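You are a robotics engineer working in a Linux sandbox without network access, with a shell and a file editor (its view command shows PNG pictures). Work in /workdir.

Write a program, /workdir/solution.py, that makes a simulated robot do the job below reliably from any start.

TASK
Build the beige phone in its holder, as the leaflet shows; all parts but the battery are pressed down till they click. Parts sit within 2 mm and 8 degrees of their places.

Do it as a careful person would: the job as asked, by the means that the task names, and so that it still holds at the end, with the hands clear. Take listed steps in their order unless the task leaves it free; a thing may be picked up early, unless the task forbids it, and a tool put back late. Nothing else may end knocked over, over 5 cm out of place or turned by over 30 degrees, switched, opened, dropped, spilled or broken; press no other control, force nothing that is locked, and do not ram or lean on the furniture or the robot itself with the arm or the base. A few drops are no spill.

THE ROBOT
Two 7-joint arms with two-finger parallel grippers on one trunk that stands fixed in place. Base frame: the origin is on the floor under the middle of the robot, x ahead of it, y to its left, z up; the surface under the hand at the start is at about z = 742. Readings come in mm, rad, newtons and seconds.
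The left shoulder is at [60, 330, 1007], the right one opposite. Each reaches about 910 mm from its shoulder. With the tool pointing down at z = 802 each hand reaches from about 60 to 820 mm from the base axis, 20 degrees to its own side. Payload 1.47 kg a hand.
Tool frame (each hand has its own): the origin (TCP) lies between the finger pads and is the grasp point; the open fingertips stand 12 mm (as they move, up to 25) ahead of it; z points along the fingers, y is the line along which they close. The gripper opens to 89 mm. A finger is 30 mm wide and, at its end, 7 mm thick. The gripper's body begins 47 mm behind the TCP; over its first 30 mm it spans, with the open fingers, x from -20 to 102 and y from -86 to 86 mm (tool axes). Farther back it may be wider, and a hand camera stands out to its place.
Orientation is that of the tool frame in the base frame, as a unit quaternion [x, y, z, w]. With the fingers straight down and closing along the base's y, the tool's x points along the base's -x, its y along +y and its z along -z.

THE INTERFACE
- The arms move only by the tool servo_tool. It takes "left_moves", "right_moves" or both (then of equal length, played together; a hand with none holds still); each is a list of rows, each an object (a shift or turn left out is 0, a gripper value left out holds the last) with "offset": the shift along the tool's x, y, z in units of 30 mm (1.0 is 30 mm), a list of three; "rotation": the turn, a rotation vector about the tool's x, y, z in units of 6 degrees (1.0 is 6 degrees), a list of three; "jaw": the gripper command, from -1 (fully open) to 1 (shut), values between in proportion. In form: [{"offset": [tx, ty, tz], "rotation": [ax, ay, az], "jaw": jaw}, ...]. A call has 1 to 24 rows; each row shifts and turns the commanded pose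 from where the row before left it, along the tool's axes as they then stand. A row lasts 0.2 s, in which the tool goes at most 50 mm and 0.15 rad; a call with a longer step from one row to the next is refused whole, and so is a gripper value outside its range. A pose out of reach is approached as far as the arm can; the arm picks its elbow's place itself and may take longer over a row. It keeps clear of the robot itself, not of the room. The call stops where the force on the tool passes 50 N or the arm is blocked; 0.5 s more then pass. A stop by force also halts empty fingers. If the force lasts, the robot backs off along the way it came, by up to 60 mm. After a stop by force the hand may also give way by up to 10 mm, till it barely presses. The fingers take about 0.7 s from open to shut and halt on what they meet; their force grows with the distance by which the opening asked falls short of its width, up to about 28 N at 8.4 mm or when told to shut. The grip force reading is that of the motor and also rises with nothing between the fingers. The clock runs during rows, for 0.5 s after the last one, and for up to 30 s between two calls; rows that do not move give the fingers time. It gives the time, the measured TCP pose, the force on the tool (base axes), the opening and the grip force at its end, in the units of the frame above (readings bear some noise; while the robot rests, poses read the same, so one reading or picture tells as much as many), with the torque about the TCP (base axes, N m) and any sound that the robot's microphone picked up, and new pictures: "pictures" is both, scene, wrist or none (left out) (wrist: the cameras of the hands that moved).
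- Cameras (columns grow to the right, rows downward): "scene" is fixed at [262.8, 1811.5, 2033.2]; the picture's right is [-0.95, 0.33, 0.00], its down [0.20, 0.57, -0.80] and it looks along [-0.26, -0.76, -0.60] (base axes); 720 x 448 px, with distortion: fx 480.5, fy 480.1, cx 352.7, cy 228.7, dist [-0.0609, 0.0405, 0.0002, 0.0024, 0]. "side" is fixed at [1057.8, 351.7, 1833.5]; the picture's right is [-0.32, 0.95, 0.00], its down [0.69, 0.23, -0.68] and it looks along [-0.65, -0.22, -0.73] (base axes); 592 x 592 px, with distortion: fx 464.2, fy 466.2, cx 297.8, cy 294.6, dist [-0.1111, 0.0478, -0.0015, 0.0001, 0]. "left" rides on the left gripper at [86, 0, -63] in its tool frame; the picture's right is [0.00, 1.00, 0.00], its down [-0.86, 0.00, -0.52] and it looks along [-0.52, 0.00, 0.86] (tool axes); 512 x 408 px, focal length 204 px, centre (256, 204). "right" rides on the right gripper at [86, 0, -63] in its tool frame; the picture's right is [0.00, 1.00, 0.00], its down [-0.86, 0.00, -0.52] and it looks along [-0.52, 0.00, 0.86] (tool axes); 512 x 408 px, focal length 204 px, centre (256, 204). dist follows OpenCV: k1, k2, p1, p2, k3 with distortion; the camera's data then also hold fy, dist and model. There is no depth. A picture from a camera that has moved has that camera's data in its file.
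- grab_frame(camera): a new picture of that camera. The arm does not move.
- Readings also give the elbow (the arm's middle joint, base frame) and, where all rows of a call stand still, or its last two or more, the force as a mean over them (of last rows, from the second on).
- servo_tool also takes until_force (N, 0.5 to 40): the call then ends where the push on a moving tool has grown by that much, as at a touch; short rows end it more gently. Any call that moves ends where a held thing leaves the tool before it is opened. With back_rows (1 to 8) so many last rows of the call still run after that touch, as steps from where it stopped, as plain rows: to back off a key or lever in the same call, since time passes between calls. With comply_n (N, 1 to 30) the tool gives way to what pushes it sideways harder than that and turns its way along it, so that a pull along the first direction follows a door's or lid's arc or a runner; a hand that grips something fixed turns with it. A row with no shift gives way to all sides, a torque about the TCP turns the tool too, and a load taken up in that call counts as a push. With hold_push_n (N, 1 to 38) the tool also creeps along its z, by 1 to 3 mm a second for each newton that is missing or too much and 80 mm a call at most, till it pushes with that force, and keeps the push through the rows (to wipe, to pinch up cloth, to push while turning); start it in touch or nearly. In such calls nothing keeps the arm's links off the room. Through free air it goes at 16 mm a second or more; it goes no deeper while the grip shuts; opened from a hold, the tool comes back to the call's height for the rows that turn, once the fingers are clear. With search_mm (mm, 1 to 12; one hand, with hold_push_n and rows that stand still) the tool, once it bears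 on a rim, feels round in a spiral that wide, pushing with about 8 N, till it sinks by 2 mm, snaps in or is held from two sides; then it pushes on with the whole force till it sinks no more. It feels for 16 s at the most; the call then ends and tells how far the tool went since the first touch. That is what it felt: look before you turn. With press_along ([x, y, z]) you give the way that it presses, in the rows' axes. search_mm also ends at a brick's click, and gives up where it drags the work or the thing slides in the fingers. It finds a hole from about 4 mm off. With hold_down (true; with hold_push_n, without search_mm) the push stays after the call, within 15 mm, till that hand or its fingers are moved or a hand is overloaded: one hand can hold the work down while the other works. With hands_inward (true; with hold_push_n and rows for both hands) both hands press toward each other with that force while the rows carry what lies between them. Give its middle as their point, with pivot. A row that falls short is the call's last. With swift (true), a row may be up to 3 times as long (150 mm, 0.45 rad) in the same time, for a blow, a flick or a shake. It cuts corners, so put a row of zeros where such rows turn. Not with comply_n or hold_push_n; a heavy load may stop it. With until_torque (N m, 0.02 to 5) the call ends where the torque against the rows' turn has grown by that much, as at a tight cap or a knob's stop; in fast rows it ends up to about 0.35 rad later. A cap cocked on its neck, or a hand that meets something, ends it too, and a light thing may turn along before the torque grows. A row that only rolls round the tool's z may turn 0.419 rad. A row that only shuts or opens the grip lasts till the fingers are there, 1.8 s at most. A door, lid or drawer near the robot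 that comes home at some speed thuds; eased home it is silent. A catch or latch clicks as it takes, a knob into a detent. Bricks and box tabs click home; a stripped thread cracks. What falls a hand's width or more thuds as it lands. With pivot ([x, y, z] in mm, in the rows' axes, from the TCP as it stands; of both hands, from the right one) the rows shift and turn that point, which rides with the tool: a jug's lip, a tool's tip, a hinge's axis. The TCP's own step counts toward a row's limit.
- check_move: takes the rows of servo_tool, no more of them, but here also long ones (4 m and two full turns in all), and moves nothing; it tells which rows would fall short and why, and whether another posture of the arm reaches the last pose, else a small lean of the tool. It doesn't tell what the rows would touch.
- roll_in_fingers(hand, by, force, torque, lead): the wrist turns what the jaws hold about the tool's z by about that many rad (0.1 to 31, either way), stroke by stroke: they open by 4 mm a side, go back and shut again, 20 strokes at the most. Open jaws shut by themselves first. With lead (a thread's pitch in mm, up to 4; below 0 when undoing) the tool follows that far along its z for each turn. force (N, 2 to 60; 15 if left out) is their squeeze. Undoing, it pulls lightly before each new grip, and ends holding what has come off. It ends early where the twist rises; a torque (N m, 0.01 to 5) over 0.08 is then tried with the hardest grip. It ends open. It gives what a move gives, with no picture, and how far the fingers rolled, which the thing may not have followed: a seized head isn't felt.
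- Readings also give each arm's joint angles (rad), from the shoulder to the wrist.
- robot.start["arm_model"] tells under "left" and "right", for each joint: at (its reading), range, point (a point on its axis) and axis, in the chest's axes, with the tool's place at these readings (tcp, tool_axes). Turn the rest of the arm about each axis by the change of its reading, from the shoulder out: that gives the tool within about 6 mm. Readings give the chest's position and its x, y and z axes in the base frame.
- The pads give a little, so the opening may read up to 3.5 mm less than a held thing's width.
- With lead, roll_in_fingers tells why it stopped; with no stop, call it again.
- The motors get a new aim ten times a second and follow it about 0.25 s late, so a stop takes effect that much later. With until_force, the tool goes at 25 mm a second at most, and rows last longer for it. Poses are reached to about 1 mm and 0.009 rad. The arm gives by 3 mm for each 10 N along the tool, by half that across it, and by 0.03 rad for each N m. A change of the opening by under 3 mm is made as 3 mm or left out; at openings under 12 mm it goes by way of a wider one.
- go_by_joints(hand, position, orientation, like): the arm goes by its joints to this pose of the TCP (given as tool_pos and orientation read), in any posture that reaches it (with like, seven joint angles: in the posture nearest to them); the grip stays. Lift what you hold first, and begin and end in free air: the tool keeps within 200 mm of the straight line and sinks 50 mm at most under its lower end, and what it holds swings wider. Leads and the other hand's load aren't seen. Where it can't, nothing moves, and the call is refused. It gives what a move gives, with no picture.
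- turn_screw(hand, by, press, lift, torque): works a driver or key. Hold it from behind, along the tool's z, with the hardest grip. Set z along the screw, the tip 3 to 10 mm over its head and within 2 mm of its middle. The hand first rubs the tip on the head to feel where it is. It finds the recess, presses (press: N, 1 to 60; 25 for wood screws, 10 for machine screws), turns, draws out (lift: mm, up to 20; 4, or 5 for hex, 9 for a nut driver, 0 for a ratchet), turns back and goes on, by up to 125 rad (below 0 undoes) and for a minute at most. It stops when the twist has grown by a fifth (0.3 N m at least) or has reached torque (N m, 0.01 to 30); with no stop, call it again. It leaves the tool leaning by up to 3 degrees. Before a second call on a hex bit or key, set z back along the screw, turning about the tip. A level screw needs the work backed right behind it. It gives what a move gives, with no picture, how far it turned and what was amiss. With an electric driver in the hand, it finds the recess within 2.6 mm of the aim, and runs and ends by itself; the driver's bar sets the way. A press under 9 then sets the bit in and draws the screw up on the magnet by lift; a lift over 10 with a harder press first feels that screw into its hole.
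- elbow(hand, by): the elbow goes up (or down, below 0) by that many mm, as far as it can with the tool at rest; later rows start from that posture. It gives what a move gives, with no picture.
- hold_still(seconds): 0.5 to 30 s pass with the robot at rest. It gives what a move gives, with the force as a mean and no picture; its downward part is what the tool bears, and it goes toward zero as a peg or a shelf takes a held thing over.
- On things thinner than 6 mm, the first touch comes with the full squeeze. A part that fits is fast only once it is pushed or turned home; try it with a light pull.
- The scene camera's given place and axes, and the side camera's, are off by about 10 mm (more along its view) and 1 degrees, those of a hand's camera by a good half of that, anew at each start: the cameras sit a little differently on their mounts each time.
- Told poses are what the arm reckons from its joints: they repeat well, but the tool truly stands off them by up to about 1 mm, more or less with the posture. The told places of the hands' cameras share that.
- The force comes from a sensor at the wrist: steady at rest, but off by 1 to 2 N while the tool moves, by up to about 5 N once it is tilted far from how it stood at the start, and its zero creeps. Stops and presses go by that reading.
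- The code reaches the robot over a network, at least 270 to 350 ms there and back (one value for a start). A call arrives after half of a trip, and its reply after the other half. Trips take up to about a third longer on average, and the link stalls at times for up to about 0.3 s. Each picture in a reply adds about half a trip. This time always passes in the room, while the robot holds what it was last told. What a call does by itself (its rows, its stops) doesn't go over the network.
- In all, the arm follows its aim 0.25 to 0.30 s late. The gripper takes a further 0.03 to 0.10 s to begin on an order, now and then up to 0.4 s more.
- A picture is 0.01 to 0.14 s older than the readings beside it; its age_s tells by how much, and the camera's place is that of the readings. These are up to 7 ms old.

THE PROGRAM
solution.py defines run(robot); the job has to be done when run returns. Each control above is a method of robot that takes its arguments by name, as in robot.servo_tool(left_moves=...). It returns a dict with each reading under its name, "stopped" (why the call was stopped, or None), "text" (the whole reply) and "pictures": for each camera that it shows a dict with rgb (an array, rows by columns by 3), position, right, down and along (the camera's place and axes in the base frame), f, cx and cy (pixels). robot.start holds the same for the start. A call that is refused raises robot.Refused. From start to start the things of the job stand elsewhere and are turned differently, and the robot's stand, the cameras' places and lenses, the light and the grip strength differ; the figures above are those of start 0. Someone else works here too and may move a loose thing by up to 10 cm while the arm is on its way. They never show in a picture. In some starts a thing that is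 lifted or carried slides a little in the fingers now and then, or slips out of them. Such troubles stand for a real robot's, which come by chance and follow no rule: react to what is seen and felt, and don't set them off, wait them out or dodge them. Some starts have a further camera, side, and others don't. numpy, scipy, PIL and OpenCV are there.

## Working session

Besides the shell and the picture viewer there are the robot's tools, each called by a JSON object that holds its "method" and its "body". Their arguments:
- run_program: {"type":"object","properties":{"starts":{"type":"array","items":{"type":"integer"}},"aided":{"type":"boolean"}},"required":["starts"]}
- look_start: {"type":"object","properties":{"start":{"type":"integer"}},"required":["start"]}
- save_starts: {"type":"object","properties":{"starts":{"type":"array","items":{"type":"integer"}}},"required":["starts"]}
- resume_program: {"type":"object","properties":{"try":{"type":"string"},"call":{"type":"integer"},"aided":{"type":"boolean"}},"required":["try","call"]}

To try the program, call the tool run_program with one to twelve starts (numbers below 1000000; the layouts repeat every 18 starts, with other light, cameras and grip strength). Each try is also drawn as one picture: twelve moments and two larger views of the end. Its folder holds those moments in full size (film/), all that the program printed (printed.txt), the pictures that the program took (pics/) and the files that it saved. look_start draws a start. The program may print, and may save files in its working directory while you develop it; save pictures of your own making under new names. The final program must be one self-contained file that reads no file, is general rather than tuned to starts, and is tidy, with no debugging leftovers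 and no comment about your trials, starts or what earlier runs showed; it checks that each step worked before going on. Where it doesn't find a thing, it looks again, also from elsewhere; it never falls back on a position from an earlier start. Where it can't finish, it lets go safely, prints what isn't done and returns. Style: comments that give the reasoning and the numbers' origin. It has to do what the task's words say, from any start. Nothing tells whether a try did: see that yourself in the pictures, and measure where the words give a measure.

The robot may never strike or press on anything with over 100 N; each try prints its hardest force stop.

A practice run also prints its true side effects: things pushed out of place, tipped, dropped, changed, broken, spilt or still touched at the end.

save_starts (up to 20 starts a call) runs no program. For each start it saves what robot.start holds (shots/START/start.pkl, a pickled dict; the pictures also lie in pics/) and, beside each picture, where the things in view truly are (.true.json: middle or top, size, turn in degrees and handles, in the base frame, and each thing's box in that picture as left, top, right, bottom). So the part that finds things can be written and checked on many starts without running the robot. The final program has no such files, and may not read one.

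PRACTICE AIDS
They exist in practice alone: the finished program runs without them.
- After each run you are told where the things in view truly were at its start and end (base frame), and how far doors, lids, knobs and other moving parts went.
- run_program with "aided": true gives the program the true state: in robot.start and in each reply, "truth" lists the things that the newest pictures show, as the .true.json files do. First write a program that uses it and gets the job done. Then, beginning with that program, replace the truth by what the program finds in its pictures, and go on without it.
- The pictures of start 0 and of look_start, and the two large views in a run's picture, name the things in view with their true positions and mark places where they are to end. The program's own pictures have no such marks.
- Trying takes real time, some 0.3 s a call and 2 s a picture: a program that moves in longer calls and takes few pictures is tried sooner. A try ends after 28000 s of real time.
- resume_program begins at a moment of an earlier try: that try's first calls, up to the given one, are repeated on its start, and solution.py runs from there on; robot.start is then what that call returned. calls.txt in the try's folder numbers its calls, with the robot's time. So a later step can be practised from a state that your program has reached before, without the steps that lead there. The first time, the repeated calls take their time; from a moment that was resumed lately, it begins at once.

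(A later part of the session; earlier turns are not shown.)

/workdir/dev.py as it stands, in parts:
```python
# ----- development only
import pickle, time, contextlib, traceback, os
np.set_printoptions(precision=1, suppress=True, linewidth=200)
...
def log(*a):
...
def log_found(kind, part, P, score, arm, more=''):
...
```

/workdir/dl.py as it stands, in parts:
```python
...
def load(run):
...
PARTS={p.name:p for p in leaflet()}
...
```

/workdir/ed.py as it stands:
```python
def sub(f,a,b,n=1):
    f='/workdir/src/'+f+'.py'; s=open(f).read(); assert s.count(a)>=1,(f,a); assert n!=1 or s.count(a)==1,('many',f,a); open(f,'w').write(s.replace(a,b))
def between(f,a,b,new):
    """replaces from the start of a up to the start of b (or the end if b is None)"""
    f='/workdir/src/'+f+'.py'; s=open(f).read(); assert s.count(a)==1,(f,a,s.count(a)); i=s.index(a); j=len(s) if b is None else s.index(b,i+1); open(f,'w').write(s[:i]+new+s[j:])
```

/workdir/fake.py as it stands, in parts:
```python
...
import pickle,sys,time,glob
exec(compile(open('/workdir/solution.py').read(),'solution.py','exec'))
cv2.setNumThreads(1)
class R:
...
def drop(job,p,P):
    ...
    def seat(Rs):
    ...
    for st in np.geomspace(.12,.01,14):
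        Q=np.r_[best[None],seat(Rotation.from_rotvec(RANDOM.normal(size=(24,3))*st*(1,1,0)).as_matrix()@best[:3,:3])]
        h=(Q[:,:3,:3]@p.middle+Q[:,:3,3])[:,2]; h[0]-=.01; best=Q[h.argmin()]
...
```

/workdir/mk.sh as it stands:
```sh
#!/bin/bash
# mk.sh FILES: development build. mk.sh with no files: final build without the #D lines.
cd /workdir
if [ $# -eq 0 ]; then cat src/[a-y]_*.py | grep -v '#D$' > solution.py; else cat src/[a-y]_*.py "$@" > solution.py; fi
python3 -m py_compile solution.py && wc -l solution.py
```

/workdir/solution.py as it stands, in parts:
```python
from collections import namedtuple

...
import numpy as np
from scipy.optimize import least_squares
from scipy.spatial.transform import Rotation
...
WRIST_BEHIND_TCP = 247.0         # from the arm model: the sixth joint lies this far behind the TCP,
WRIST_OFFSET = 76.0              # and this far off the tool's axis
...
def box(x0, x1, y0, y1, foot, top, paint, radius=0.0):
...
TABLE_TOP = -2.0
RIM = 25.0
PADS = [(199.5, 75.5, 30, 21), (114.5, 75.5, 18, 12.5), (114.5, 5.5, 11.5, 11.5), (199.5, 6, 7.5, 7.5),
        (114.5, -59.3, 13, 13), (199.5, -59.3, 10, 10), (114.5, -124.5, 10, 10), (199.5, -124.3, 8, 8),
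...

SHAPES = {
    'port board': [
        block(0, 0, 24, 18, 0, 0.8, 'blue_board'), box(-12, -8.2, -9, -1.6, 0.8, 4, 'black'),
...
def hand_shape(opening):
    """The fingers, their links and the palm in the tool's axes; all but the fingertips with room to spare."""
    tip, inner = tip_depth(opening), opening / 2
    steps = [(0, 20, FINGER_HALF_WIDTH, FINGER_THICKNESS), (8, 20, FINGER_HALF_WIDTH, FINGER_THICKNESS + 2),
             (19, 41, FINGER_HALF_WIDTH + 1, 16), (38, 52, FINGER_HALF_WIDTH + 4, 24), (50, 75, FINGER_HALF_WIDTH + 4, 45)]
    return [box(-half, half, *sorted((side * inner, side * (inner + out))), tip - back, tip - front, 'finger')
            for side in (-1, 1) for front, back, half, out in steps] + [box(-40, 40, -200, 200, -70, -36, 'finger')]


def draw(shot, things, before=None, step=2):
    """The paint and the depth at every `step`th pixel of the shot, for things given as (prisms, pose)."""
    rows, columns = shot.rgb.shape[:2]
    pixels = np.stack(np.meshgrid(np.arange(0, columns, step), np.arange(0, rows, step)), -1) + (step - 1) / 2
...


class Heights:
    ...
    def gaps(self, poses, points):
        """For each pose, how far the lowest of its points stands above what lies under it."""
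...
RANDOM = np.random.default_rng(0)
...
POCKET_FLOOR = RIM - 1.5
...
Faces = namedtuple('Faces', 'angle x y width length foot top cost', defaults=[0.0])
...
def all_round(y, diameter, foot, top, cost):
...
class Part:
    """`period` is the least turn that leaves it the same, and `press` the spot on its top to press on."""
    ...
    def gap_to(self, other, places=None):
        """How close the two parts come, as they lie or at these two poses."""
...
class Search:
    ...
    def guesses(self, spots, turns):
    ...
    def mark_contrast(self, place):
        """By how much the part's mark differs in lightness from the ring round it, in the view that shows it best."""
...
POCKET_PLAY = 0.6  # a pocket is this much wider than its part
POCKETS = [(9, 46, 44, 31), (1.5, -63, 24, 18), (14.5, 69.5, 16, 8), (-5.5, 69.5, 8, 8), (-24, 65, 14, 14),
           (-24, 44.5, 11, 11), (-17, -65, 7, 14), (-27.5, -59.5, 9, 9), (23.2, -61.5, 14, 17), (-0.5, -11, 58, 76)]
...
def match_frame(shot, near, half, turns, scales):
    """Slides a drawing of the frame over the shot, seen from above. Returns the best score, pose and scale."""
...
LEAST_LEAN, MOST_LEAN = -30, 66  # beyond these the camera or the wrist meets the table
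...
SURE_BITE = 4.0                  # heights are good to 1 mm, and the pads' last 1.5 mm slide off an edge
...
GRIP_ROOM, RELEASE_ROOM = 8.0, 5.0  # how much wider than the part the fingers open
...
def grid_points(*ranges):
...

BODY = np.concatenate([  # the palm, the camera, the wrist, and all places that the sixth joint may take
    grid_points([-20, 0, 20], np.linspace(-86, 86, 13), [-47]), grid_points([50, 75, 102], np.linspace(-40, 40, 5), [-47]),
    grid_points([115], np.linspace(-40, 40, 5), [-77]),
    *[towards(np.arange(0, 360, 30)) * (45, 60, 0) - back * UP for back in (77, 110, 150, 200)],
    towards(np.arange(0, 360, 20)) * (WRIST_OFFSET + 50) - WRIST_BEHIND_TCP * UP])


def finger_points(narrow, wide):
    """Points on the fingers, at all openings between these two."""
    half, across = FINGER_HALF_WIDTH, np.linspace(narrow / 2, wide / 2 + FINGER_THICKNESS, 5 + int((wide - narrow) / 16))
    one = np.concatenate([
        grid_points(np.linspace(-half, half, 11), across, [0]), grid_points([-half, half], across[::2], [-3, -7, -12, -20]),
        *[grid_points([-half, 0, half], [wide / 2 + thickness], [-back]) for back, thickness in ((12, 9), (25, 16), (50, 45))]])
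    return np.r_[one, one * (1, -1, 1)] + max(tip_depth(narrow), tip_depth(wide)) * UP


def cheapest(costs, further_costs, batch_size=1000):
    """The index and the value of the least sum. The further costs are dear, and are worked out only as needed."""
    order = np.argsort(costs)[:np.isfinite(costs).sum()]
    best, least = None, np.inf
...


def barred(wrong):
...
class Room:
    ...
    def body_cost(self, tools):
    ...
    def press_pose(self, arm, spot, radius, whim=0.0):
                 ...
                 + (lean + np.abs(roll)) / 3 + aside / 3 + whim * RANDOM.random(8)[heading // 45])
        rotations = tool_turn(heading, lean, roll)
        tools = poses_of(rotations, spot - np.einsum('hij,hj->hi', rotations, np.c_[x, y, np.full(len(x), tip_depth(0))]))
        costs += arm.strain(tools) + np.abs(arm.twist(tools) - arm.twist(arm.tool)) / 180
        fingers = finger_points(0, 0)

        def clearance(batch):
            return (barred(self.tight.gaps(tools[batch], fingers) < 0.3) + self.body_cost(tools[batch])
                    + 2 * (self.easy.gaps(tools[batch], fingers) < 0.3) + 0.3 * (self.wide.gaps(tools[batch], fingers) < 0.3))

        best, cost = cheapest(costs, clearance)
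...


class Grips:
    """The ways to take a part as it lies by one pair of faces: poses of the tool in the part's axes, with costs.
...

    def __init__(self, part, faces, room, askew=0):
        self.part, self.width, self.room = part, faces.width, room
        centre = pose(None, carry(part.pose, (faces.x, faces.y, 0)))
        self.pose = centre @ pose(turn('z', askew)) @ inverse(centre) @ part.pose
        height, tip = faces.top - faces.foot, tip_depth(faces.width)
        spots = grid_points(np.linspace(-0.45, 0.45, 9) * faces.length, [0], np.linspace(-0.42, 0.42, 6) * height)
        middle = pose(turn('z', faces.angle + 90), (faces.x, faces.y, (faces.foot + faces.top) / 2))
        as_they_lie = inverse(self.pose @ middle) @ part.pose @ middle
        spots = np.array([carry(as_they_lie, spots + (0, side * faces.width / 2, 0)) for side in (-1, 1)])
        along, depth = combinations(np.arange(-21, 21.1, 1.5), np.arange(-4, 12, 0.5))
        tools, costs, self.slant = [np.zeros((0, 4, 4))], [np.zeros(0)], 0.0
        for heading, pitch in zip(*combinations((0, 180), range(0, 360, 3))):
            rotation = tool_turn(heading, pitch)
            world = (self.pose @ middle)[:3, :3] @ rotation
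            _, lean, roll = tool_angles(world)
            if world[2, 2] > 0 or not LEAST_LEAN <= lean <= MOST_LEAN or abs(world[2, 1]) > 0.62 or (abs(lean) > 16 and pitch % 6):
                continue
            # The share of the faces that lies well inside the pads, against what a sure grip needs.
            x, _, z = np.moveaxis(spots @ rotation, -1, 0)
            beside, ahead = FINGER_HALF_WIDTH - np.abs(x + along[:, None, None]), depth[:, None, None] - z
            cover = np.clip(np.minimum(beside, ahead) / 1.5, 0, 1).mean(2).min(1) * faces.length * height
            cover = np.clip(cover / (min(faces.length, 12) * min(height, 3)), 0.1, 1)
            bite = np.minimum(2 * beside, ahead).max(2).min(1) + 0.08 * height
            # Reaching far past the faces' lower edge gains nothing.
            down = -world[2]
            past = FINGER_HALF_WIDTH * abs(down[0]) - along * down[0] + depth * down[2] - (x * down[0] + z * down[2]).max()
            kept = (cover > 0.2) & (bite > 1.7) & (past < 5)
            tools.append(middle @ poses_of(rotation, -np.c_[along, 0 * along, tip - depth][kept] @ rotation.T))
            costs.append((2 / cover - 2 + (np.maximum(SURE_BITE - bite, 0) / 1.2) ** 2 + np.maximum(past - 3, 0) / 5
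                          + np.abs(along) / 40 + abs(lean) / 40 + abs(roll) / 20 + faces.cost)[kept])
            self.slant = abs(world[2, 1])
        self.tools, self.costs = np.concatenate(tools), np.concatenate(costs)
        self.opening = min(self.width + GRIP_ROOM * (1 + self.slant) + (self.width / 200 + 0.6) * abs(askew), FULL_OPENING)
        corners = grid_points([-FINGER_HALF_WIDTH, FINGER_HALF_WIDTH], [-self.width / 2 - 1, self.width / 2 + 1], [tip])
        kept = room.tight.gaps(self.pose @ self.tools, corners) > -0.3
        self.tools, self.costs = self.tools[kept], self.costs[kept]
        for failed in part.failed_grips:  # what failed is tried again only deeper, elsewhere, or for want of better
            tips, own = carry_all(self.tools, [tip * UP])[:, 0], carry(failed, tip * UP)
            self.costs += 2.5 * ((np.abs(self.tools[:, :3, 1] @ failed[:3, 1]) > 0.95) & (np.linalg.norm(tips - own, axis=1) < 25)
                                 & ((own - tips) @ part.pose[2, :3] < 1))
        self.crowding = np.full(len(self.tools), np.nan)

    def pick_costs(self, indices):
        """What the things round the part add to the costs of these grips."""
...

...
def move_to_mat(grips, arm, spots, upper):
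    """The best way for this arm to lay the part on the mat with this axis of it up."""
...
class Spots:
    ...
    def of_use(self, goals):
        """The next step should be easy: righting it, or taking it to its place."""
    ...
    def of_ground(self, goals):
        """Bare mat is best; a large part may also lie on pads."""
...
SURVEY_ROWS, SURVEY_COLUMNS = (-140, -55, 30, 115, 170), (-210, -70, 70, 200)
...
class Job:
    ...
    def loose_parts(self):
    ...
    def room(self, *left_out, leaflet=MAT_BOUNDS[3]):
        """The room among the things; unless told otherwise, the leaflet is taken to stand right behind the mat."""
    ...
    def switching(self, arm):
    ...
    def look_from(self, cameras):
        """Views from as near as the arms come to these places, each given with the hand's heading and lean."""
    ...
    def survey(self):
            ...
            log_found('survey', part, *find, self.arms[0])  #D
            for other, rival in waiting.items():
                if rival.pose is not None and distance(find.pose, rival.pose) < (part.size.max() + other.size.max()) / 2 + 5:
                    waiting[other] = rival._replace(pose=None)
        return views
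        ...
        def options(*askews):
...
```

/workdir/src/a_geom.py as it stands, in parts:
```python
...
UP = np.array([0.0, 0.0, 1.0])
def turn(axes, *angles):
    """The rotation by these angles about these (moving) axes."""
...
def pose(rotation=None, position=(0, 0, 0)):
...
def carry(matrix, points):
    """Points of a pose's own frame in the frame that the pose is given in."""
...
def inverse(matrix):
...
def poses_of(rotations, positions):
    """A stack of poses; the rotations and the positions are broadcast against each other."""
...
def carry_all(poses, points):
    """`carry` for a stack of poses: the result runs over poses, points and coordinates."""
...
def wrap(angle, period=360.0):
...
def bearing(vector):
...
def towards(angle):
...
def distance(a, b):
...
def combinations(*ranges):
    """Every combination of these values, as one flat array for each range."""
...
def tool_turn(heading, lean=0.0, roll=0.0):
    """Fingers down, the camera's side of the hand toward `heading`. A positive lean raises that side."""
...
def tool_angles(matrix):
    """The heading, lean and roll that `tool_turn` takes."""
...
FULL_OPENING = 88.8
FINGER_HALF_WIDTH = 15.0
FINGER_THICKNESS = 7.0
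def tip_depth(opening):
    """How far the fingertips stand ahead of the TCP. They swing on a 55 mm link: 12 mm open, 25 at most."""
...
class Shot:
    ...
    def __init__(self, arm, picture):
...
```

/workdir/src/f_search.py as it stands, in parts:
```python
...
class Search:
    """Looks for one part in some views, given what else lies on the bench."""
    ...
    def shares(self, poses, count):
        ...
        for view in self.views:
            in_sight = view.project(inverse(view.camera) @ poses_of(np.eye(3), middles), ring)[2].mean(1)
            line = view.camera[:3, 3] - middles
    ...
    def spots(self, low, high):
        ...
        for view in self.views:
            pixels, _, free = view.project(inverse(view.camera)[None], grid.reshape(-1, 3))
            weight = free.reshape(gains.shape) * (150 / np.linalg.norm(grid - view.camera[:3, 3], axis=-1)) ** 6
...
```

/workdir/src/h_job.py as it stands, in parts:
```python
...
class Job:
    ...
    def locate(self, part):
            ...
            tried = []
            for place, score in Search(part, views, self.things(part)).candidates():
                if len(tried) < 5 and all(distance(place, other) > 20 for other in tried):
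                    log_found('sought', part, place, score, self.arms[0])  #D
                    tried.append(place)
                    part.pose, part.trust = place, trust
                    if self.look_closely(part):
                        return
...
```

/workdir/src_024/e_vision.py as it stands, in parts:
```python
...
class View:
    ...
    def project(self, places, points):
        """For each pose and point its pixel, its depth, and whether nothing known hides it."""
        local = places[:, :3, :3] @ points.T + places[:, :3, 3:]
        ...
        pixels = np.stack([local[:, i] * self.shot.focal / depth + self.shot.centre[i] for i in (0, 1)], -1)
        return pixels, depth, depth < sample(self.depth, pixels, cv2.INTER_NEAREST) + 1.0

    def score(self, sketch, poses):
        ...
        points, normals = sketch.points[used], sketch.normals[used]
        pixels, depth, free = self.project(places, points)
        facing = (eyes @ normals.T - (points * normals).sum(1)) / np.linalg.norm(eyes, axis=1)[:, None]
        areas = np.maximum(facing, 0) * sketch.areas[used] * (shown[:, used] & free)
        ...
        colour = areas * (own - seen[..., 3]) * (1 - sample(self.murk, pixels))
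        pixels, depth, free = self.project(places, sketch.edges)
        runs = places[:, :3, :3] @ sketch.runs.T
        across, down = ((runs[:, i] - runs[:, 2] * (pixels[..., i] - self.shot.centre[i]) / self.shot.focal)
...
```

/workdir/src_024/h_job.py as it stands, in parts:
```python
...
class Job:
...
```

```bash
cd /workdir; cp -r src src_029; awk 'length>120 && !/#D$/ {print FILENAME":"FNR": "length}' src/*.py | tr '\n' ' '; echo; awk 'length>120 && !/#D$/ {print $0}' src/*.py
```

```text
src/d_models.py:8: 126 src/d_models.py:135: 123 src/e_vision.py:57: 132 src/e_zparts.py:12: 121 src/e_zparts.py:97: 124 src/e_zparts.py:101: 146 src/f_search.py:97: 126 src/f_search.py:100: 122 src/f_search.py:148: 123 src/f_search.py:193: 122 src/f_search.py:204: 125 src/f_zframe.py:87: 123 src/g_plan.py:19: 123 src/g_plan.py:27: 121 src/g_plan.py:29: 124 src/g_plan.py:30: 128 src/g_plan.py:85: 123 src/g_plan.py:89: 132 src/g_plan.py:111: 121 src/g_plan.py:130: 127 src/g_plan.py:134: 122 src/g_plan.py:140: 126 src/g_plan.py:166: 131 src/g_plan.py:176: 123 src/g_plan.py:183: 123 src/g_plan.py:189: 130 src/g_plan.py:243: 122 src/g_plan.py:276: 124 src/g_plan.py:287: 139 src/g_plan.py:323: 131 src/g_plan.py:348: 124 src/h_job.py:5: 129 src/h_job.py:130: 123 src/h_job.py:177: 125 src/h_job.py:194: 125 src/h_job.py:214: 122 src/h_job.py:226: 122 src/h_job.py:261: 123 src/h_job.py:265: 122 src/h_job.py:281: 123 src/h_job.py:298: 122 src/h_job.py:392: 121 
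    'holder_side': (9, 39, 49, .35, .45, .10), 'frame': (140, 140, 141, .30, .05, .05), 'clamp': (43, 72, 116, .40, .14, .09),
             (19, 41, FINGER_HALF_WIDTH + 1, 16), (38, 52, FINGER_HALF_WIDTH + 4, 24), (50, 75, FINGER_HALF_WIDTH + 4, 45)]
        corners = np.concatenate([prism.corners[::1 + len(prism.outline) // 8] for prism in prisms if prism.top - prism.foot > 0.3])
# A round patch on a part's top, the axis about which the part could be taken for turned, and the patch's least contrast.
             [Faces(0, 0, 0, 14, 24, 2.5, 4.5), *[Faces(0, 0, y, 13, 5.5, 0, 4, 4.0) for y in (-47.75, 47.75)]], (0, 0, 6)),
        Part('back shell', (-0.4, 0.2, POCKET_FLOOR), 360, [Faces(0, 0, 0, 72, 24, 0, 8.5), *all_round(-7.8, 37.5, 13, 18.5, 1.5)], (0, 0, 18.5)),
            gains[used] += weight[used] * (np.maximum(own - seen[:, 3], 0) * (1 - murk) + 8 * edge * ((own > 0) | (murk > 0)))
        line = np.ones((1, int(self.part.size.max() / step + 7) | 1))  # what is much longer than the part is not the part
        poses = np.concatenate([self.guesses(carry(each, [part.middle]), self.LEANS @ each[:3, :3]) for each in level[:4]])
            twins = place @ pose(None, part.middle) @ poses_of(turn(axis, angles), np.zeros(3)) @ pose(None, -part.middle)
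            own, other = (self.mark_contrast(each.pose) if each.pose[2, 2] > 0 else part.mark.least for each in (find, twin))
    The origin keeps its height: it cannot be told from the camera's, and is set by touch. `matches` give a first guess."""
    grid_points([-20, 0, 20], np.linspace(-86, 86, 13), [-47]), grid_points([50, 75, 102], np.linspace(-40, 40, 5), [-47]),
    half, across = FINGER_HALF_WIDTH, np.linspace(narrow / 2, wide / 2 + FINGER_THICKNESS, 5 + int((wide - narrow) / 16))
        grid_points(np.linspace(-half, half, 11), across, [0]), grid_points([-half, half], across[::2], [-3, -7, -12, -20]),
        *[grid_points([-half, 0, half], [wide / 2 + thickness], [-back]) for back, thickness in ((12, 9), (25, 16), (50, 45))]])
        return barred((self.wide.gaps(tools, np.r_[BODY, fingers]) < 10) | (carry_all(tools, fingers)[..., 2].min(1) < 22))
        back, up, aside, more, tilt = combinations(range(0, 330, 15), (0, 30, 60), range(-60, 61, 20), (0, 10, 20), range(0, 31, 6))
            costs += np.maximum(40 - np.abs(behind), 0) / 8 + np.abs(np.cos(np.radians(heading))) * (abs(middle[1]) < 80)
        aside = np.minimum((lean > 0) * (FINGER_HALF_WIDTH + x) + (roll != 0) * (FINGER_THICKNESS - y * np.sign(roll)), radius)
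        tools = poses_of(rotations, spot - np.einsum('hij,hj->hi', rotations, np.c_[x, y, np.full(len(x), tip_depth(0))]))
                    + 2 * (self.easy.gaps(tools[batch], fingers) < 0.3) + 0.3 * (self.wide.gaps(tools[batch], fingers) < 0.3))
            if world[2, 2] > 0 or not LEAST_LEAN <= lean <= MOST_LEAN or abs(world[2, 1]) > 0.62 or (abs(lean) > 16 and pitch % 6):
            past = FINGER_HALF_WIDTH * abs(down[0]) - along * down[0] + depth * down[2] - (x * down[0] + z * down[2]).max()
        self.opening = min(self.width + GRIP_ROOM * (1 + self.slant) + (self.width / 200 + 0.6) * abs(askew), FULL_OPENING)
            self.costs += 2.5 * ((np.abs(self.tools[:, :3, 1] @ failed[:3, 1]) > 0.95) & (np.linalg.norm(tips - own, axis=1) < 25)
    short = np.abs(wanted - lean) / (32 if upper[2] else 0.65 * np.degrees(np.arctan(part.size[2] / part.size[:2].min())))
    quarter, tilt, height, offset = combinations(range(0, 360, 90), (0, 15, 30, 45), top - np.arange(3, min(top, 20) + 1.1),
            ends += spots.of_use(path) + np.minimum(spots.of_ground(path), 10) + 5 * (np.abs(path[:, :2, 3] + (0, 25)) > (235, 165)).any(1)
        self.footprint = grid_points(*[np.linspace(-1, 1, int(size / 8) + 5) * (size / 2 + margin) for size in part.size[:2]], [0])
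                + (under.max(1) > 1) * (5 if self.part.small else 1) + (0 if tools is None else self.room.body_cost(tools)))
CALIBRATION_VIEWS = [(-120, 45, 40, 0), (-50, 10, -30, 25), (0, 45, 50, 0), (0, 45, -50, 0), (60, 10, 30, 25), (120, 45, -40, 0)]
            matches = [match_frame(shot, (0, 0), 30, np.arange(-6, 7, 1.5), np.arange(0.88, 1.13, 0.04)) for shot in shots]
        views = self.look_from(((x, y, 130), 90, 10) for i, x in enumerate(SURVEY_COLUMNS) for y in SURVEY_ROWS[::(-1) ** i])
                if rival.pose is not None and distance(find.pose, rival.pose) < (part.size.max() + other.size.max()) / 2 + 5:
            # The battery's label is as grey as the frame, so there it scores only 0.9, against -0.7 when it is not there.
        """Sets of views in which to seek a part that is not where it was, the cheapest first, and the trust in a find."""
            return [(grips, arm) for grips in [Grips(part, faces, near, askew) for faces in part.grips for askew in askews]
            move = min(moves, key=lambda each: each.cost + 0.6 * self.switching(each.arm) + part.misses * RANDOM.random())
                others += [move_to_mat(*option, spots, upper) for option in options(-25, 25) + square * bool(upper[2] < 1)]
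        gaps = {other: part.gap_to(other) for other in self.loose_parts() if other is not part and other.pose is not None}
        """Presses with the shut fingertips, harder step by step, till it clicks or the force is that of any push fit."""
```

```bash
cd /workdir; python3 - <<'E'
from ed import *
s=open('src/a_geom.py').read()
open('src/a_geom.py','w').write('''"""Builds the beige phone in its holder, in the order that the leaflet shows.

1. The hands' cameras find the phone's frame, and each arm calibrates itself on the frame's pockets.
2. A survey of the mat finds the loose parts by fitting a model of each to the pictures.
3. Each part in turn is looked at closely, gripped, set into its place and looked at again, and then pressed
   with the shut fingertips till it clicks. The battery is only laid in. A part that cannot be taken straight to
   its place (it lies tilted, turned over, crowded or far off) is first laid or pushed to where it can.

Every step begins with a fresh look, so a part that has slipped or been moved is simply found and taken again.
"""
'''+s)
sub('d_models', '''    'holder_side': (9, 39, 49, .35, .45, .10), 'frame': (140, 140, 141, .30, .05, .05), 'clamp': (43, 72, 116, .40, .14, .09),
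    'finger': (24, 26, 28, .45, .20, .10), 'black': (47, 49, 52, .28, .09, .07),
''', '''    'holder_side': (9, 39, 49, .35, .45, .10), 'frame': (140, 140, 141, .30, .05, .05),
    'clamp': (43, 72, 116, .40, .14, .09), 'finger': (24, 26, 28, .45, .20, .10), 'black': (47, 49, 52, .28, .09, .07),
''')
between('d_models', "    tip, inner = tip_depth(opening), opening / 2\n", "\n\ndef draw(", '''    tip, inner = tip_depth(opening), opening / 2
    # For each piece: where it begins and ends behind the tip, how much wider it is on each side, and its thickness.
    pieces = [(0, 20, 0, FINGER_THICKNESS), (8, 20, 0, 9), (19, 41, 1, 16), (38, 52, 4, 24), (50, 75, 4, 45)]
    fingers = [box(-FINGER_HALF_WIDTH - wider, FINGER_HALF_WIDTH + wider,
                   *sorted((side * inner, side * (inner + thickness))), tip - back, tip - front, 'finger')
               for side in (-1, 1) for front, back, wider, thickness in pieces]
    return fingers + [box(-40, 40, -200, 200, -70, -36, 'finger')]
''')
sub('d_models', '''PADS = [(199.5''', '''# The holder and the pink pads are fixed to the mat. A pad is given by its middle, width and length.
PADS = [(199.5''')
sub('d_models', '''RIM = 25.0
''', '''RIM = 25.0  # the top of the phone's frame
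''')
sub('d_models', '''SHAPES = {
''', '''SHAPES = {  # each part in its own axes: as the leaflet draws it, with the origin under its middle
''')
sub('e_vision', '''        corners = np.concatenate([prism.corners[::1 + len(prism.outline) // 8] for prism in prisms if prism.top - prism.foot > 0.3])
''', '''        solid = [prism for prism in prisms if prism.top - prism.foot > 0.3]  # the others are prints and labels
        corners = np.concatenate([prism.corners[::1 + len(prism.outline) // 8] for prism in solid])
''')
sub('e_zparts', '''

# A round patch on a part's top, the axis about which the part could be taken for turned, and the patch's least contrast.
''', '''# A round patch on a part's top, the axis about which the part could be taken for turned, and the least contrast.
''')
sub('e_zparts', '''             [Faces(0, 0, 0, 14, 24, 2.5, 4.5), *[Faces(0, 0, y, 13, 5.5, 0, 4, 4.0) for y in (-47.75, 47.75)]], (0, 0, 6)),
''', '''             [Faces(0, 0, 0, 14, 24, 2.5, 4.5), *[Faces(0, 0, y, 13, 5.5, 0, 4, 4.0) for y in (-47.75, 47.75)]],
             (0, 0, 6)),
''')
sub('e_zparts', '''        Part('back shell', (-0.4, 0.2, POCKET_FLOOR), 360, [Faces(0, 0, 0, 72, 24, 0, 8.5), *all_round(-7.8, 37.5, 13, 18.5, 1.5)], (0, 0, 18.5)),
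''', '''        Part('back shell', (-0.4, 0.2, POCKET_FLOOR), 360,
             [Faces(0, 0, 0, 72, 24, 0, 8.5), *all_round(-7.8, 37.5, 13, 18.5, 1.5)], (0, 0, 18.5)),
''')
sub('f_search', '''            gains[used] += weight[used] * (np.maximum(own - seen[:, 3], 0) * (1 - murk) + 8 * edge * ((own > 0) | (murk > 0)))
''', '''            gain = np.maximum(own - seen[:, 3], 0) * (1 - murk) + 8 * edge * ((own > 0) | (murk > 0))
            gains[used] += weight[used] * gain
''')
sub('f_search', '''        line = np.ones((1, int(self.part.size.max() / step + 7) | 1))  # what is much longer than the part is not the part
''', '''        # What is much longer than the part is not the part.
        line = np.ones((1, int(self.part.size.max() / step + 7) | 1))
''')
sub('f_search', '''        poses = np.concatenate([self.guesses(carry(each, [part.middle]), self.LEANS @ each[:3, :3]) for each in level[:4]])
''', '''        poses = np.concatenate([self.guesses(carry(each, [part.middle]), self.LEANS @ each[:3, :3])
                                for each in level[:4]])
''')
sub('f_search', '''            twins = place @ pose(None, part.middle) @ poses_of(turn(axis, angles), np.zeros(3)) @ pose(None, -part.middle)
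''', '''            turns = turn(axis, angles)
            twins = place @ poses_of(turns, part.middle - turns @ part.middle)
''')
sub('f_search', '''            own, other = (self.mark_contrast(each.pose) if each.pose[2, 2] > 0 else part.mark.least for each in (find, twin))
''', '''            own, other = (self.mark_contrast(each.pose) if each.pose[2, 2] > 0 else part.mark.least
                          for each in (find, twin))
''')
sub('f_zframe', '''    The origin keeps its height: it cannot be told from the camera's, and is set by touch. `matches` give a first guess."""
''', '''    The origin keeps its height: it cannot be told from the camera's, and is set by touch.
    `matches` give a first guess."""
''')
sub('f_zframe', '''POCKETS = [(9, 46''', '''# The middle, width and length of each pocket, as measured on the frame.
POCKETS = [(9, 46''')
between('g_plan', "BODY = np.concatenate([", "def cheapest(", '''BODY = np.concatenate([  # the palm, the camera, the wrist, and all places that the sixth joint may take
    grid_points([-20, 0, 20], np.linspace(-86, 86, 13), [-47]),
    grid_points([50, 75, 102], np.linspace(-40, 40, 5), [-47]), grid_points([115], np.linspace(-40, 40, 5), [-77]),
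    *[towards(np.arange(0, 360, 30)) * (45, 60, 0) - back * UP for back in (77, 110, 150, 200)],
    towards(np.arange(0, 360, 20)) * (WRIST_OFFSET + 50) - WRIST_BEHIND_TCP * UP])


def finger_points(narrow, wide):
    """Points on the fingers, at all openings between these two."""
    half = FINGER_HALF_WIDTH
    across = np.linspace(narrow / 2, wide / 2 + FINGER_THICKNESS, 5 + int((wide - narrow) / 16))
    one = np.concatenate([grid_points(np.linspace(-half, half, 11), across, [0]),
                          grid_points([-half, half], across[::2], [-3, -7, -12, -20]),
                          *[grid_points([-half, 0, half], [wide / 2 + thickness], [-back])
                            for back, thickness in ((12, 9), (25, 16), (50, 45))]])
    return np.r_[one, one * (1, -1, 1)] + max(tip_depth(narrow), tip_depth(wide)) * UP


''')
sub('g_plan', '''        return barred((self.wide.gaps(tools, np.r_[BODY, fingers]) < 10) | (carry_all(tools, fingers)[..., 2].min(1) < 22))
''', '''        tips = carry_all(tools, fingers)[..., 2].min(1)
        return barred((self.wide.gaps(tools, np.r_[BODY, fingers]) < 10) | (tips < 22))
''')
sub('g_plan', '''        back, up, aside, more, tilt = combinations(range(0, 330, 15), (0, 30, 60), range(-60, 61, 20), (0, 10, 20), range(0, 31, 6))
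''', '''        back, up, aside, more, tilt = combinations(range(0, 330, 15), (0, 30, 60), range(-60, 61, 20), (0, 10, 20),
                                                   range(0, 31, 6))
''')
sub('g_plan', '''            costs += np.maximum(40 - np.abs(behind), 0) / 8 + np.abs(np.cos(np.radians(heading))) * (abs(middle[1]) < 80)
''', '''            costs += np.maximum(40 - np.abs(behind), 0) / 8 + np.abs(towards(heading)[:, 0]) * (abs(middle[1]) < 80)
''')
sub('g_plan', '''        aside = np.minimum((lean > 0) * (FINGER_HALF_WIDTH + x) + (roll != 0) * (FINGER_THICKNESS - y * np.sign(roll)), radius)
''', '''        edge = (lean > 0) * (FINGER_HALF_WIDTH + x) + (roll != 0) * (FINGER_THICKNESS - y * np.sign(roll))
        aside = np.minimum(edge, radius)
''')
sub('g_plan', '''        rotations = tool_turn(heading, lean, roll)
        tools = poses_of(rotations, spot - np.einsum('hij,hj->hi', rotations, np.c_[x, y, np.full(len(x), tip_depth(0))]))
''', '''        rotations, bearing_points = tool_turn(heading, lean, roll), np.c_[x, y, np.full(len(x), tip_depth(0))]
        tools = poses_of(rotations, spot - np.einsum('hij,hj->hi', rotations, bearing_points))
''')
sub('g_plan', '''            return (barred(self.tight.gaps(tools[batch], fingers) < 0.3) + self.body_cost(tools[batch])
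                    + 2 * (self.easy.gaps(tools[batch], fingers) < 0.3) + 0.3 * (self.wide.gaps(tools[batch], fingers) < 0.3))
''', '''            tight, easy, wide = (heights.gaps(tools[batch], fingers) < 0.3
                                 for heights in (self.tight, self.easy, self.wide))
            return barred(tight) + 2 * easy + 0.3 * wide + self.body_cost(tools[batch])
''')
between('g_plan', "    def __init__(self, part, faces, room, askew=0):", "    def pick_costs(", '''    def __init__(self, part, faces, room, askew=0):
        self.part, self.width, self.room = part, faces.width, room
        centre = pose(None, carry(part.pose, (faces.x, faces.y, 0)))
        self.pose = centre @ pose(turn('z', askew)) @ inverse(centre) @ part.pose
        self.tools, self.costs, slant = self.along_faces(faces)
        more_room = GRIP_ROOM * slant + (self.width / 200 + 0.6) * abs(askew)
        self.opening = min(self.width + GRIP_ROOM + more_room, FULL_OPENING)
        corners = grid_points([-FINGER_HALF_WIDTH, FINGER_HALF_WIDTH], [-self.width / 2 - 1, self.width / 2 + 1],
                              [tip_depth(self.width)])
        kept = room.tight.gaps(self.pose @ self.tools, corners) > -0.3
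        self.tools, self.costs = self.tools[kept], self.costs[kept]
        for failed in part.failed_grips:  # what failed is tried again only deeper, elsewhere, or for want of better
            apart = carry(failed, corners.mean(0)) - carry_all(self.tools, [corners.mean(0)])[:, 0]
            same_faces = np.abs(self.tools[:, :3, 1] @ failed[:3, 1]) > 0.95
            self.costs += 2.5 * (same_faces & (np.linalg.norm(apart, axis=1) < 25) & (apart @ part.pose[2, :3] < 1))
        self.crowding = np.full(len(self.tools), np.nan)

    def along_faces(self, faces):
        """The tool's poses that bring the pads onto these faces, their costs, and the sine of the faces' slant."""
        height, tip = faces.top - faces.foot, tip_depth(faces.width)
        spots = grid_points(np.linspace(-0.45, 0.45, 9) * faces.length, [0], np.linspace(-0.42, 0.42, 6) * height)
        middle = pose(turn('z', faces.angle + 90), (faces.x, faces.y, (faces.foot + faces.top) / 2))
        as_they_lie = inverse(self.pose @ middle) @ self.part.pose @ middle
        spots = np.array([carry(as_they_lie, spots + (0, side * faces.width / 2, 0)) for side in (-1, 1)])
        along, depth = combinations(np.arange(-21, 21.1, 1.5), np.arange(-4, 12, 0.5))
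        tools, costs, slant = [np.zeros((0, 4, 4))], [np.zeros(0)], abs((self.pose @ middle)[2, 1])
        for heading, pitch in zip(*combinations((0, 180), range(0, 360, 3))):
            rotation = tool_turn(heading, pitch)
            world = (self.pose @ middle)[:3, :3] @ rotation
            _, lean, roll = tool_angles(world)
            # Rolled by more than 38 degrees, the palm meets the mat. Steep leans need only every other pitch.
            if world[2, 2] > 0 or slant > 0.62 or not LEAST_LEAN <= lean <= MOST_LEAN or (abs(lean) > 16 and pitch % 6):
                continue
            # The share of the faces that lies well inside the pads, against what a sure grip needs.
            x, _, z = np.moveaxis(spots @ rotation, -1, 0)
            beside, ahead = FINGER_HALF_WIDTH - np.abs(x + along[:, None, None]), depth[:, None, None] - z
            cover = np.clip(np.minimum(beside, ahead) / 1.5, 0, 1).mean(2).min(1) * faces.length * height
            cover = np.clip(cover / (min(faces.length, 12) * min(height, 3)), 0.1, 1)
            bite = np.minimum(2 * beside, ahead).max(2).min(1) + 0.08 * height
            # Reaching far past the faces' lower edge gains nothing.
            down = -world[2]
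            lowest = (x * down[0] + z * down[2]).max()
            past = FINGER_HALF_WIDTH * abs(down[0]) - along * down[0] + depth * down[2] - lowest
            kept = (cover > 0.2) & (bite > 1.7) & (past < 5)
            tools.append(middle @ poses_of(rotation, -np.c_[along, 0 * along, tip - depth][kept] @ rotation.T))
            costs.append((2 / cover - 2 + (np.maximum(SURE_BITE - bite, 0) / 1.2) ** 2 + np.maximum(past - 3, 0) / 5
                          + np.abs(along) / 40 + abs(lean) / 40 + abs(roll) / 20 + faces.cost)[kept])
        return np.concatenate(tools), np.concatenate(costs), slant

''')
sub('g_plan', '''    short = np.abs(wanted - lean) / (32 if upper[2] else 0.65 * np.degrees(np.arctan(part.size[2] / part.size[:2].min())))
''', '''    tipping = 49 if upper[2] else np.degrees(np.arctan(part.size[2] / part.size[:2].min()))
    short = np.abs(wanted - lean) / (0.65 * tipping)
''')
sub('g_plan', '''    quarter, tilt, height, offset = combinations(range(0, 360, 90), (0, 15, 30, 45), top - np.arange(3, min(top, 20) + 1.1),
                                                 np.array([0, -0.25, 0.25]) * part.size[:2].min())
''', '''    quarter, tilt, height, offset = combinations(
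        range(0, 360, 90), (0, 15, 30, 45), top - np.arange(3, min(top, 20) + 1.1),
        np.array([0, -0.25, 0.25]) * part.size[:2].min())
''')
sub('g_plan', '''            ends += spots.of_use(path) + np.minimum(spots.of_ground(path), 10) + 5 * (np.abs(path[:, :2, 3] + (0, 25)) > (235, 165)).any(1)
''', '''            at_mats_edge = (np.abs(path[:, :2, 3] + (0, 25)) > (235, 165)).any(1)
            ends += spots.of_use(path) + np.minimum(spots.of_ground(path), 10) + 5 * at_mats_edge
''')
sub('g_plan', '''        self.footprint = grid_points(*[np.linspace(-1, 1, int(size / 8) + 5) * (size / 2 + margin) for size in part.size[:2]], [0])
''', '''        self.footprint = grid_points(*[np.linspace(-1, 1, int(size / 8) + 5) * (size / 2 + margin)
                                       for size in part.size[:2]], [0])
''')
sub('g_plan', '''                + (under.max(1) > 1) * (5 if self.part.small else 1) + (0 if tools is None else self.room.body_cost(tools)))
''', '''                + (under.max(1) > 1) * (5 if self.part.small else 1)
                + (0 if tools is None else self.room.body_cost(tools)))
''')
sub('h_job', '''CALIBRATION_VIEWS = [(-120, 45, 40, 0), (-50, 10, -30, 25), (0, 45, 50, 0), (0, 45, -50, 0), (60, 10, 30, 25), (120, 45, -40, 0)]
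SURVEY_ROWS''', '''CALIBRATION_VIEWS = [(-120, 45, 40, 0), (-50, 10, -30, 25), (0, 45, 50, 0), (0, 45, -50, 0), (60, 10, 30, 25),
                     (120, 45, -40, 0)]
# Seen from 130 mm, a pixel spans 0.6 mm; at these steps every spot of the mat shows in two views or more.
SURVEY_ROWS''')
sub('h_job', '''            matches = [match_frame(shot, (0, 0), 30, np.arange(-6, 7, 1.5), np.arange(0.88, 1.13, 0.04)) for shot in shots]
''', '''            # A camera that is 15 mm off along its view shows the frame up to 12 % larger or smaller.
            matches = [match_frame(shot, (0, 0), 30, np.arange(-6, 7, 1.5), np.arange(0.88, 1.13, 0.04))
                       for shot in shots]
''')
sub('h_job', '''        views = self.look_from(((x, y, 130), 90, 10) for i, x in enumerate(SURVEY_COLUMNS) for y in SURVEY_ROWS[::(-1) ** i])
''', '''        views = self.look_from(((x, y, 130), 90, 10)
                               for i, x in enumerate(SURVEY_COLUMNS) for y in SURVEY_ROWS[::(-1) ** i])
''')
sub('h_job', '''            for other, rival in waiting.items():
                if rival.pose is not None and distance(find.pose, rival.pose) < (part.size.max() + other.size.max()) / 2 + 5:
''', '''            for other, rival in waiting.items():  # what was found at the same spot has to be looked for again
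                overlap = (part.size.max() + other.size.max()) / 2 + 5
                if rival.pose is not None and distance(find.pose, rival.pose) < overlap:
''')
sub('h_job', '''            # The battery's label is as grey as the frame, so there it scores only 0.9, against -0.7 when it is not there.
''', '''            # The battery's label is as grey as the frame, so on it any score above 0 means that it is there.
''')
sub('h_job', '''        """Sets of views in which to seek a part that is not where it was, the cheapest first, and the trust in a find."""
''', '''        """Sets of views in which to seek a lost part, the cheapest first, each with the trust in a find."""
''')
sub('h_job', '''            return [(grips, arm) for grips in [Grips(part, faces, near, askew) for faces in part.grips for askew in askews]
                    for arm in self.arms]

        def best(moves, extra=0.0):
            move = min(moves, key=lambda each: each.cost + 0.6 * self.switching(each.arm) + part.misses * RANDOM.random())
''', '''            ways = [Grips(part, faces, near, askew) for faces in part.grips for askew in askews]
            return [(grips, arm) for grips in ways for arm in self.arms]

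        def best(moves, extra=0.0):
            """After misses chance has a say, so that it does not try the same again and again."""
            move = min(moves, key=lambda one: one.cost + 0.6 * self.switching(one.arm) + part.misses * RANDOM.random())
''')
sub('h_job', '''                others += [move_to_mat(*option, spots, upper) for option in options(-25, 25) + square * bool(upper[2] < 1)]
''', '''                awkward = options(-25, 25) + (square if upper[2] < 1 else [])
                others += [move_to_mat(*option, spots, upper) for option in awkward]
''')
sub('h_job', '''        gaps = {other: part.gap_to(other) for other in self.loose_parts() if other is not part and other.pose is not None}
''', '''        gaps = {other: part.gap_to(other) for other in self.loose_parts()
                if other is not part and other.pose is not None}
''')
sub('h_job', '''        """Presses with the shut fingertips, harder step by step, till it clicks or the force is that of any push fit."""
''', '''        """Presses with the shut fingertips, harder step by step, till it clicks or any push fit would have."""
''')
sub('g_plan', 'bearing_points', 'contacts', 0)
E
awk 'length>120 && !/#D$/ {print FILENAME":"FNR": "$0}' src/*.py; ./mk.sh; python3 -m pyflakes solution.py 2>&1 | head; python3 -m pycodestyle --max-line-length=120 solution.py 2>&1 | head -20
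```

```text
2038 solution.py
python3.13: No module named pyflakes
python3.13: No module named pycodestyle
```

```bash
cd /workdir; export OMP_NUM_THREADS=1 OPENBLAS_NUM_THREADS=1; python3 - <<'E'
from ed import *
sub('h_job', "at these steps every spot of the mat shows in two views or more.", "at these steps the views overlap by about half.")
E
./mk.sh; cat > unused.py <<'E'
import ast,re,collections
src=open('solution.py').read(); t=ast.parse(src)
names=collections.Counter()
for n in ast.walk(t):
    if isinstance(n,ast.Name) and isinstance(n.ctx,ast.Load): names[n.id]+=1
    if isinstance(n,ast.Attribute) and isinstance(n.ctx,ast.Load): names[n.attr]+=1
for n in ast.walk(t):
    if isinstance(n,(ast.FunctionDef,ast.ClassDef)) and not names[n.name] and not n.name.startswith('__'): print('def',n.name)
    if isinstance(n,ast.Name) and isinstance(n.ctx,ast.Store) and not names[n.id] and n.id!='_': print('var',n.id,n.lineno)
    if isinstance(n,ast.Attribute) and isinstance(n.ctx,ast.Store) and not names[n.attr]: print('attr',n.attr,n.lineno)
for f in ast.walk(t):
    if isinstance(f,ast.FunctionDef):
        loads={n.id for n in ast.walk(f) if isinstance(n,ast.Name) and isinstance(n.ctx,ast.Load)}
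        for n in ast.walk(f):
            if isinstance(n,ast.Name) and isinstance(n.ctx,ast.Store) and n.id not in loads and n.id!='_': print('local',f.name,n.id,n.lineno)
        for a in f.args.args:
            if a.arg not in loads and a.arg!='self': print('arg',f.name,a.arg)
import builtins
defined={n.id for n in ast.walk(t) if isinstance(n,ast.Name) and isinstance(n.ctx,ast.Store)}|{n.name for n in ast.walk(t) if isinstance(n,(ast.FunctionDef,ast.ClassDef))}|{a.arg for n in ast.walk(t) if isinstance(n,ast.arguments) for a in n.args+([n.vararg] if n.vararg else [])+([n.kwarg] if n.kwarg else [])}|{'np','cv2','namedtuple','least_squares','Rotation','trouble'}|set(dir(builtins))
print('undefined',{n.id for n in ast.walk(t) if isinstance(n,ast.Name)}-defined)
print('paints unused',[p for p in re.findall(r"'(\w+)': \(\d+, \d+, \d+, \.",src) if len(re.findall(r"['\s]"+p.replace('_side','')+r"['\s]",src))<2])
E
python3 unused.py; grep -n "trouble" solution.py
mkdir -p /tmp/old && cat src_029/[a-y]_*.py dev.py > /tmp/old/solution.py && sed 's#/workdir/solution.py#/tmp/old/solution.py#' fake.py > /tmp/old/fake.py
./mk.sh dev.py; (timeout 560 python3 fake.py 2 5 6 > /tmp/new.txt 2>&1 & timeout 560 python3 /tmp/old/fake.py 2 5 6 > /tmp/oldp.txt 2>&1; wait); diff <(sed 's/ \[[0-9]*s\]//' /tmp/new.txt) <(sed 's/ \[[0-9]*s\]//' /tmp/oldp.txt); cat /tmp/new.txt; nproc
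```

```text
2038 solution.py
def run
local score depth 719
local score depth 725
local locate score 1790
undefined set()
paints unused []
2010:            except Trouble as trouble:
2034:    except (Trouble, robot.Refused) as trouble:
2035:        print(f'Stopped because {trouble}. Not fitted:', ', '.join(part.name for part in job.loose_parts()))
2144 solution.py
---
  2
  lower cover [-233.   83.   -2.] y-167 t12: M18 P1 [1s]
---
  5
  main board [228.  16.  -0.] y25 t0: P5 [0s]
  front camera [141.  90.   5.] y-97 t180: M9 M2 P1 [1s]
  earpiece [108. -47.   4.] y164 t90: M3 P2 [0s]
  flex cable [-89. -42.   2.] y8 t8: P8 [1s]
---
  6
  main camera [-16. 173.   5.] y-90 t180: M5 M2 P1 [1s]
  speaker box [  21. -140.    4.] y6 t23: M4 P0 [1s]
1
```

```bash
cd /workdir; export OMP_NUM_THREADS=1 OPENBLAS_NUM_THREADS=1; python3 - <<'E'
from ed import *
sub('e_vision', "        pixels, depth, free = self.project(places, points)\n", "        pixels, free = self.project(places, points)\n")
sub('e_vision', "        pixels, depth, free = self.project(places, sketch.edges)\n", "        pixels, free = self.project(places, sketch.edges)\n")
sub('e_vision', '"""For each pose and point its pixel, its depth, and whether nothing known hides it."""', '"""For each pose and point its pixel, and whether nothing known hides it."""')
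sub('e_vision', "return pixels, depth, depth <", "return pixels, depth <")
sub('f_search', "middles), ring)[2].mean(1)", "middles), ring)[1].mean(1)")
sub('f_search', "pixels, _, free = view.project", "pixels, free = view.project", 0)
sub('h_job', '''            for place, score in Search(part, views, self.things(part)).candidates():
                if len(tried) < 5 and all(distance(place, other) > 20 for other in tried):
                    log_found('sought', part, place, score, self.arms[0])  #D
                    tried.append(place)
                    part.pose, part.trust = place, trust
''', '''            for find in Search(part, views, self.things(part)).candidates():
                if len(tried) < 5 and all(distance(find.pose, other) > 20 for other in tried):
                    log_found('sought', part, *find, self.arms[0])  #D
                    tried.append(find.pose)
                    part.pose, part.trust = find.pose, trust
''')
sub('h_job', '''            except Trouble as trouble:
                log('TROUBLE', trouble)  #D
''', '''            except Trouble:
                log('TROUBLE', sys.exc_info()[1])  #D
''')
s=open('dev.py').read(); open('dev.py','w').write(s.replace('traceback, os','traceback, os, sys'))
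E
grep -n "\.project(" src/*; cat > exp_key.py <<'E'
if os.path.basename(os.getcwd()).endswith('start0') or os.path.exists('KEY'):
    pass
_do=Job.do
def do(self):
    t={x['name']:x for x in self.robot.start.get('truth') or []}
    if not np.allclose(self.robot.start['right_tool_pos'],[364.8,-141.3,1079.2],atol=.05) or not np.allclose(self.robot.start['pictures']['scene']['position'],[262.8,1811.5,2033.2],atol=.2): return _do(self)
    log('KEY EXPERIMENT')
    self.find_phone()
    for arm in self.arms: self.calibrate(arm)
    self.survey()
    for p in self.parts:
        if p.name in ('port board','speaker box','headphone socket'):
            p.seat=p.seat@pose(turn('z',180)); p.rest=p.rest@pose(turn('z',180))
            p.spin=lambda place: wrap(bearing(place[...,:3,0])-180)
            while not p.fitted and p.presses<1 and p.steps<5:
                try: self.work_on(p)
                except Trouble as e: log('TROUBLE',e); self.empty_hands()
            log('KEY',p.name,p.fitted)
Job.do=do
E
./mk.sh dev.py exp_key.py; python3 - <<'E'
import pickle
s=pickle.load(open('/workdir/shots/0/start.pkl','rb')); print(s['right_tool_pos'], s['pictures']['scene']['position'])
E
timeout 300 python3 - <<'E'
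from dl import *
S=load('027_start120'); sh=[s for s in S if s.tag=='speaker box'][:2]; p=PARTS['speaker box']; P=sh[0].poses['speaker box']
se=Search(p,[View(x) for x in sh],[]); f=se.right_way_round(se.within(P[:2,3]-25,P[:2,3]+25)); print(f.score,f.pose[:3,3],P[:3,3])
sh=[s for s in S if s.tag=='front camera'][:2]; p=PARTS['front camera']; P=sh[0].poses[p.name]
se=Search(p,[View(x) for x in sh],[]); f=se.right_way_round(se.near(P)); print(f.score,f.pose[:3,3],P[:3,3],se.debug)
E
```

```text
src/e_vision.py:156:        pixels, free = self.project(places, points)
src/e_vision.py:162:        pixels, free = self.project(places, sketch.edges)
src/f_search.py:33:            in_sight = view.project(inverse(view.camera) @ poses_of(np.eye(3), middles), ring)[1].mean(1)
src/f_search.py:89:            pixels, free = view.project(inverse(view.camera)[None], grid.reshape(-1, 3))
src/f_search.py:185:            pixels, free = view.project(inverse(camera)[None], points)
2163 solution.py
[364.8, -141.3, 1079.2] [ 262.8 1811.5 2033.2]
7.272590213795298 [  12.7 -166.     0. ] [  12.5 -165.9    0.3]
6.089125747117151 [ -32.9 -131.4   -0.3] [ -32.5 -131.     5.2] [0.08, 0.53]
```

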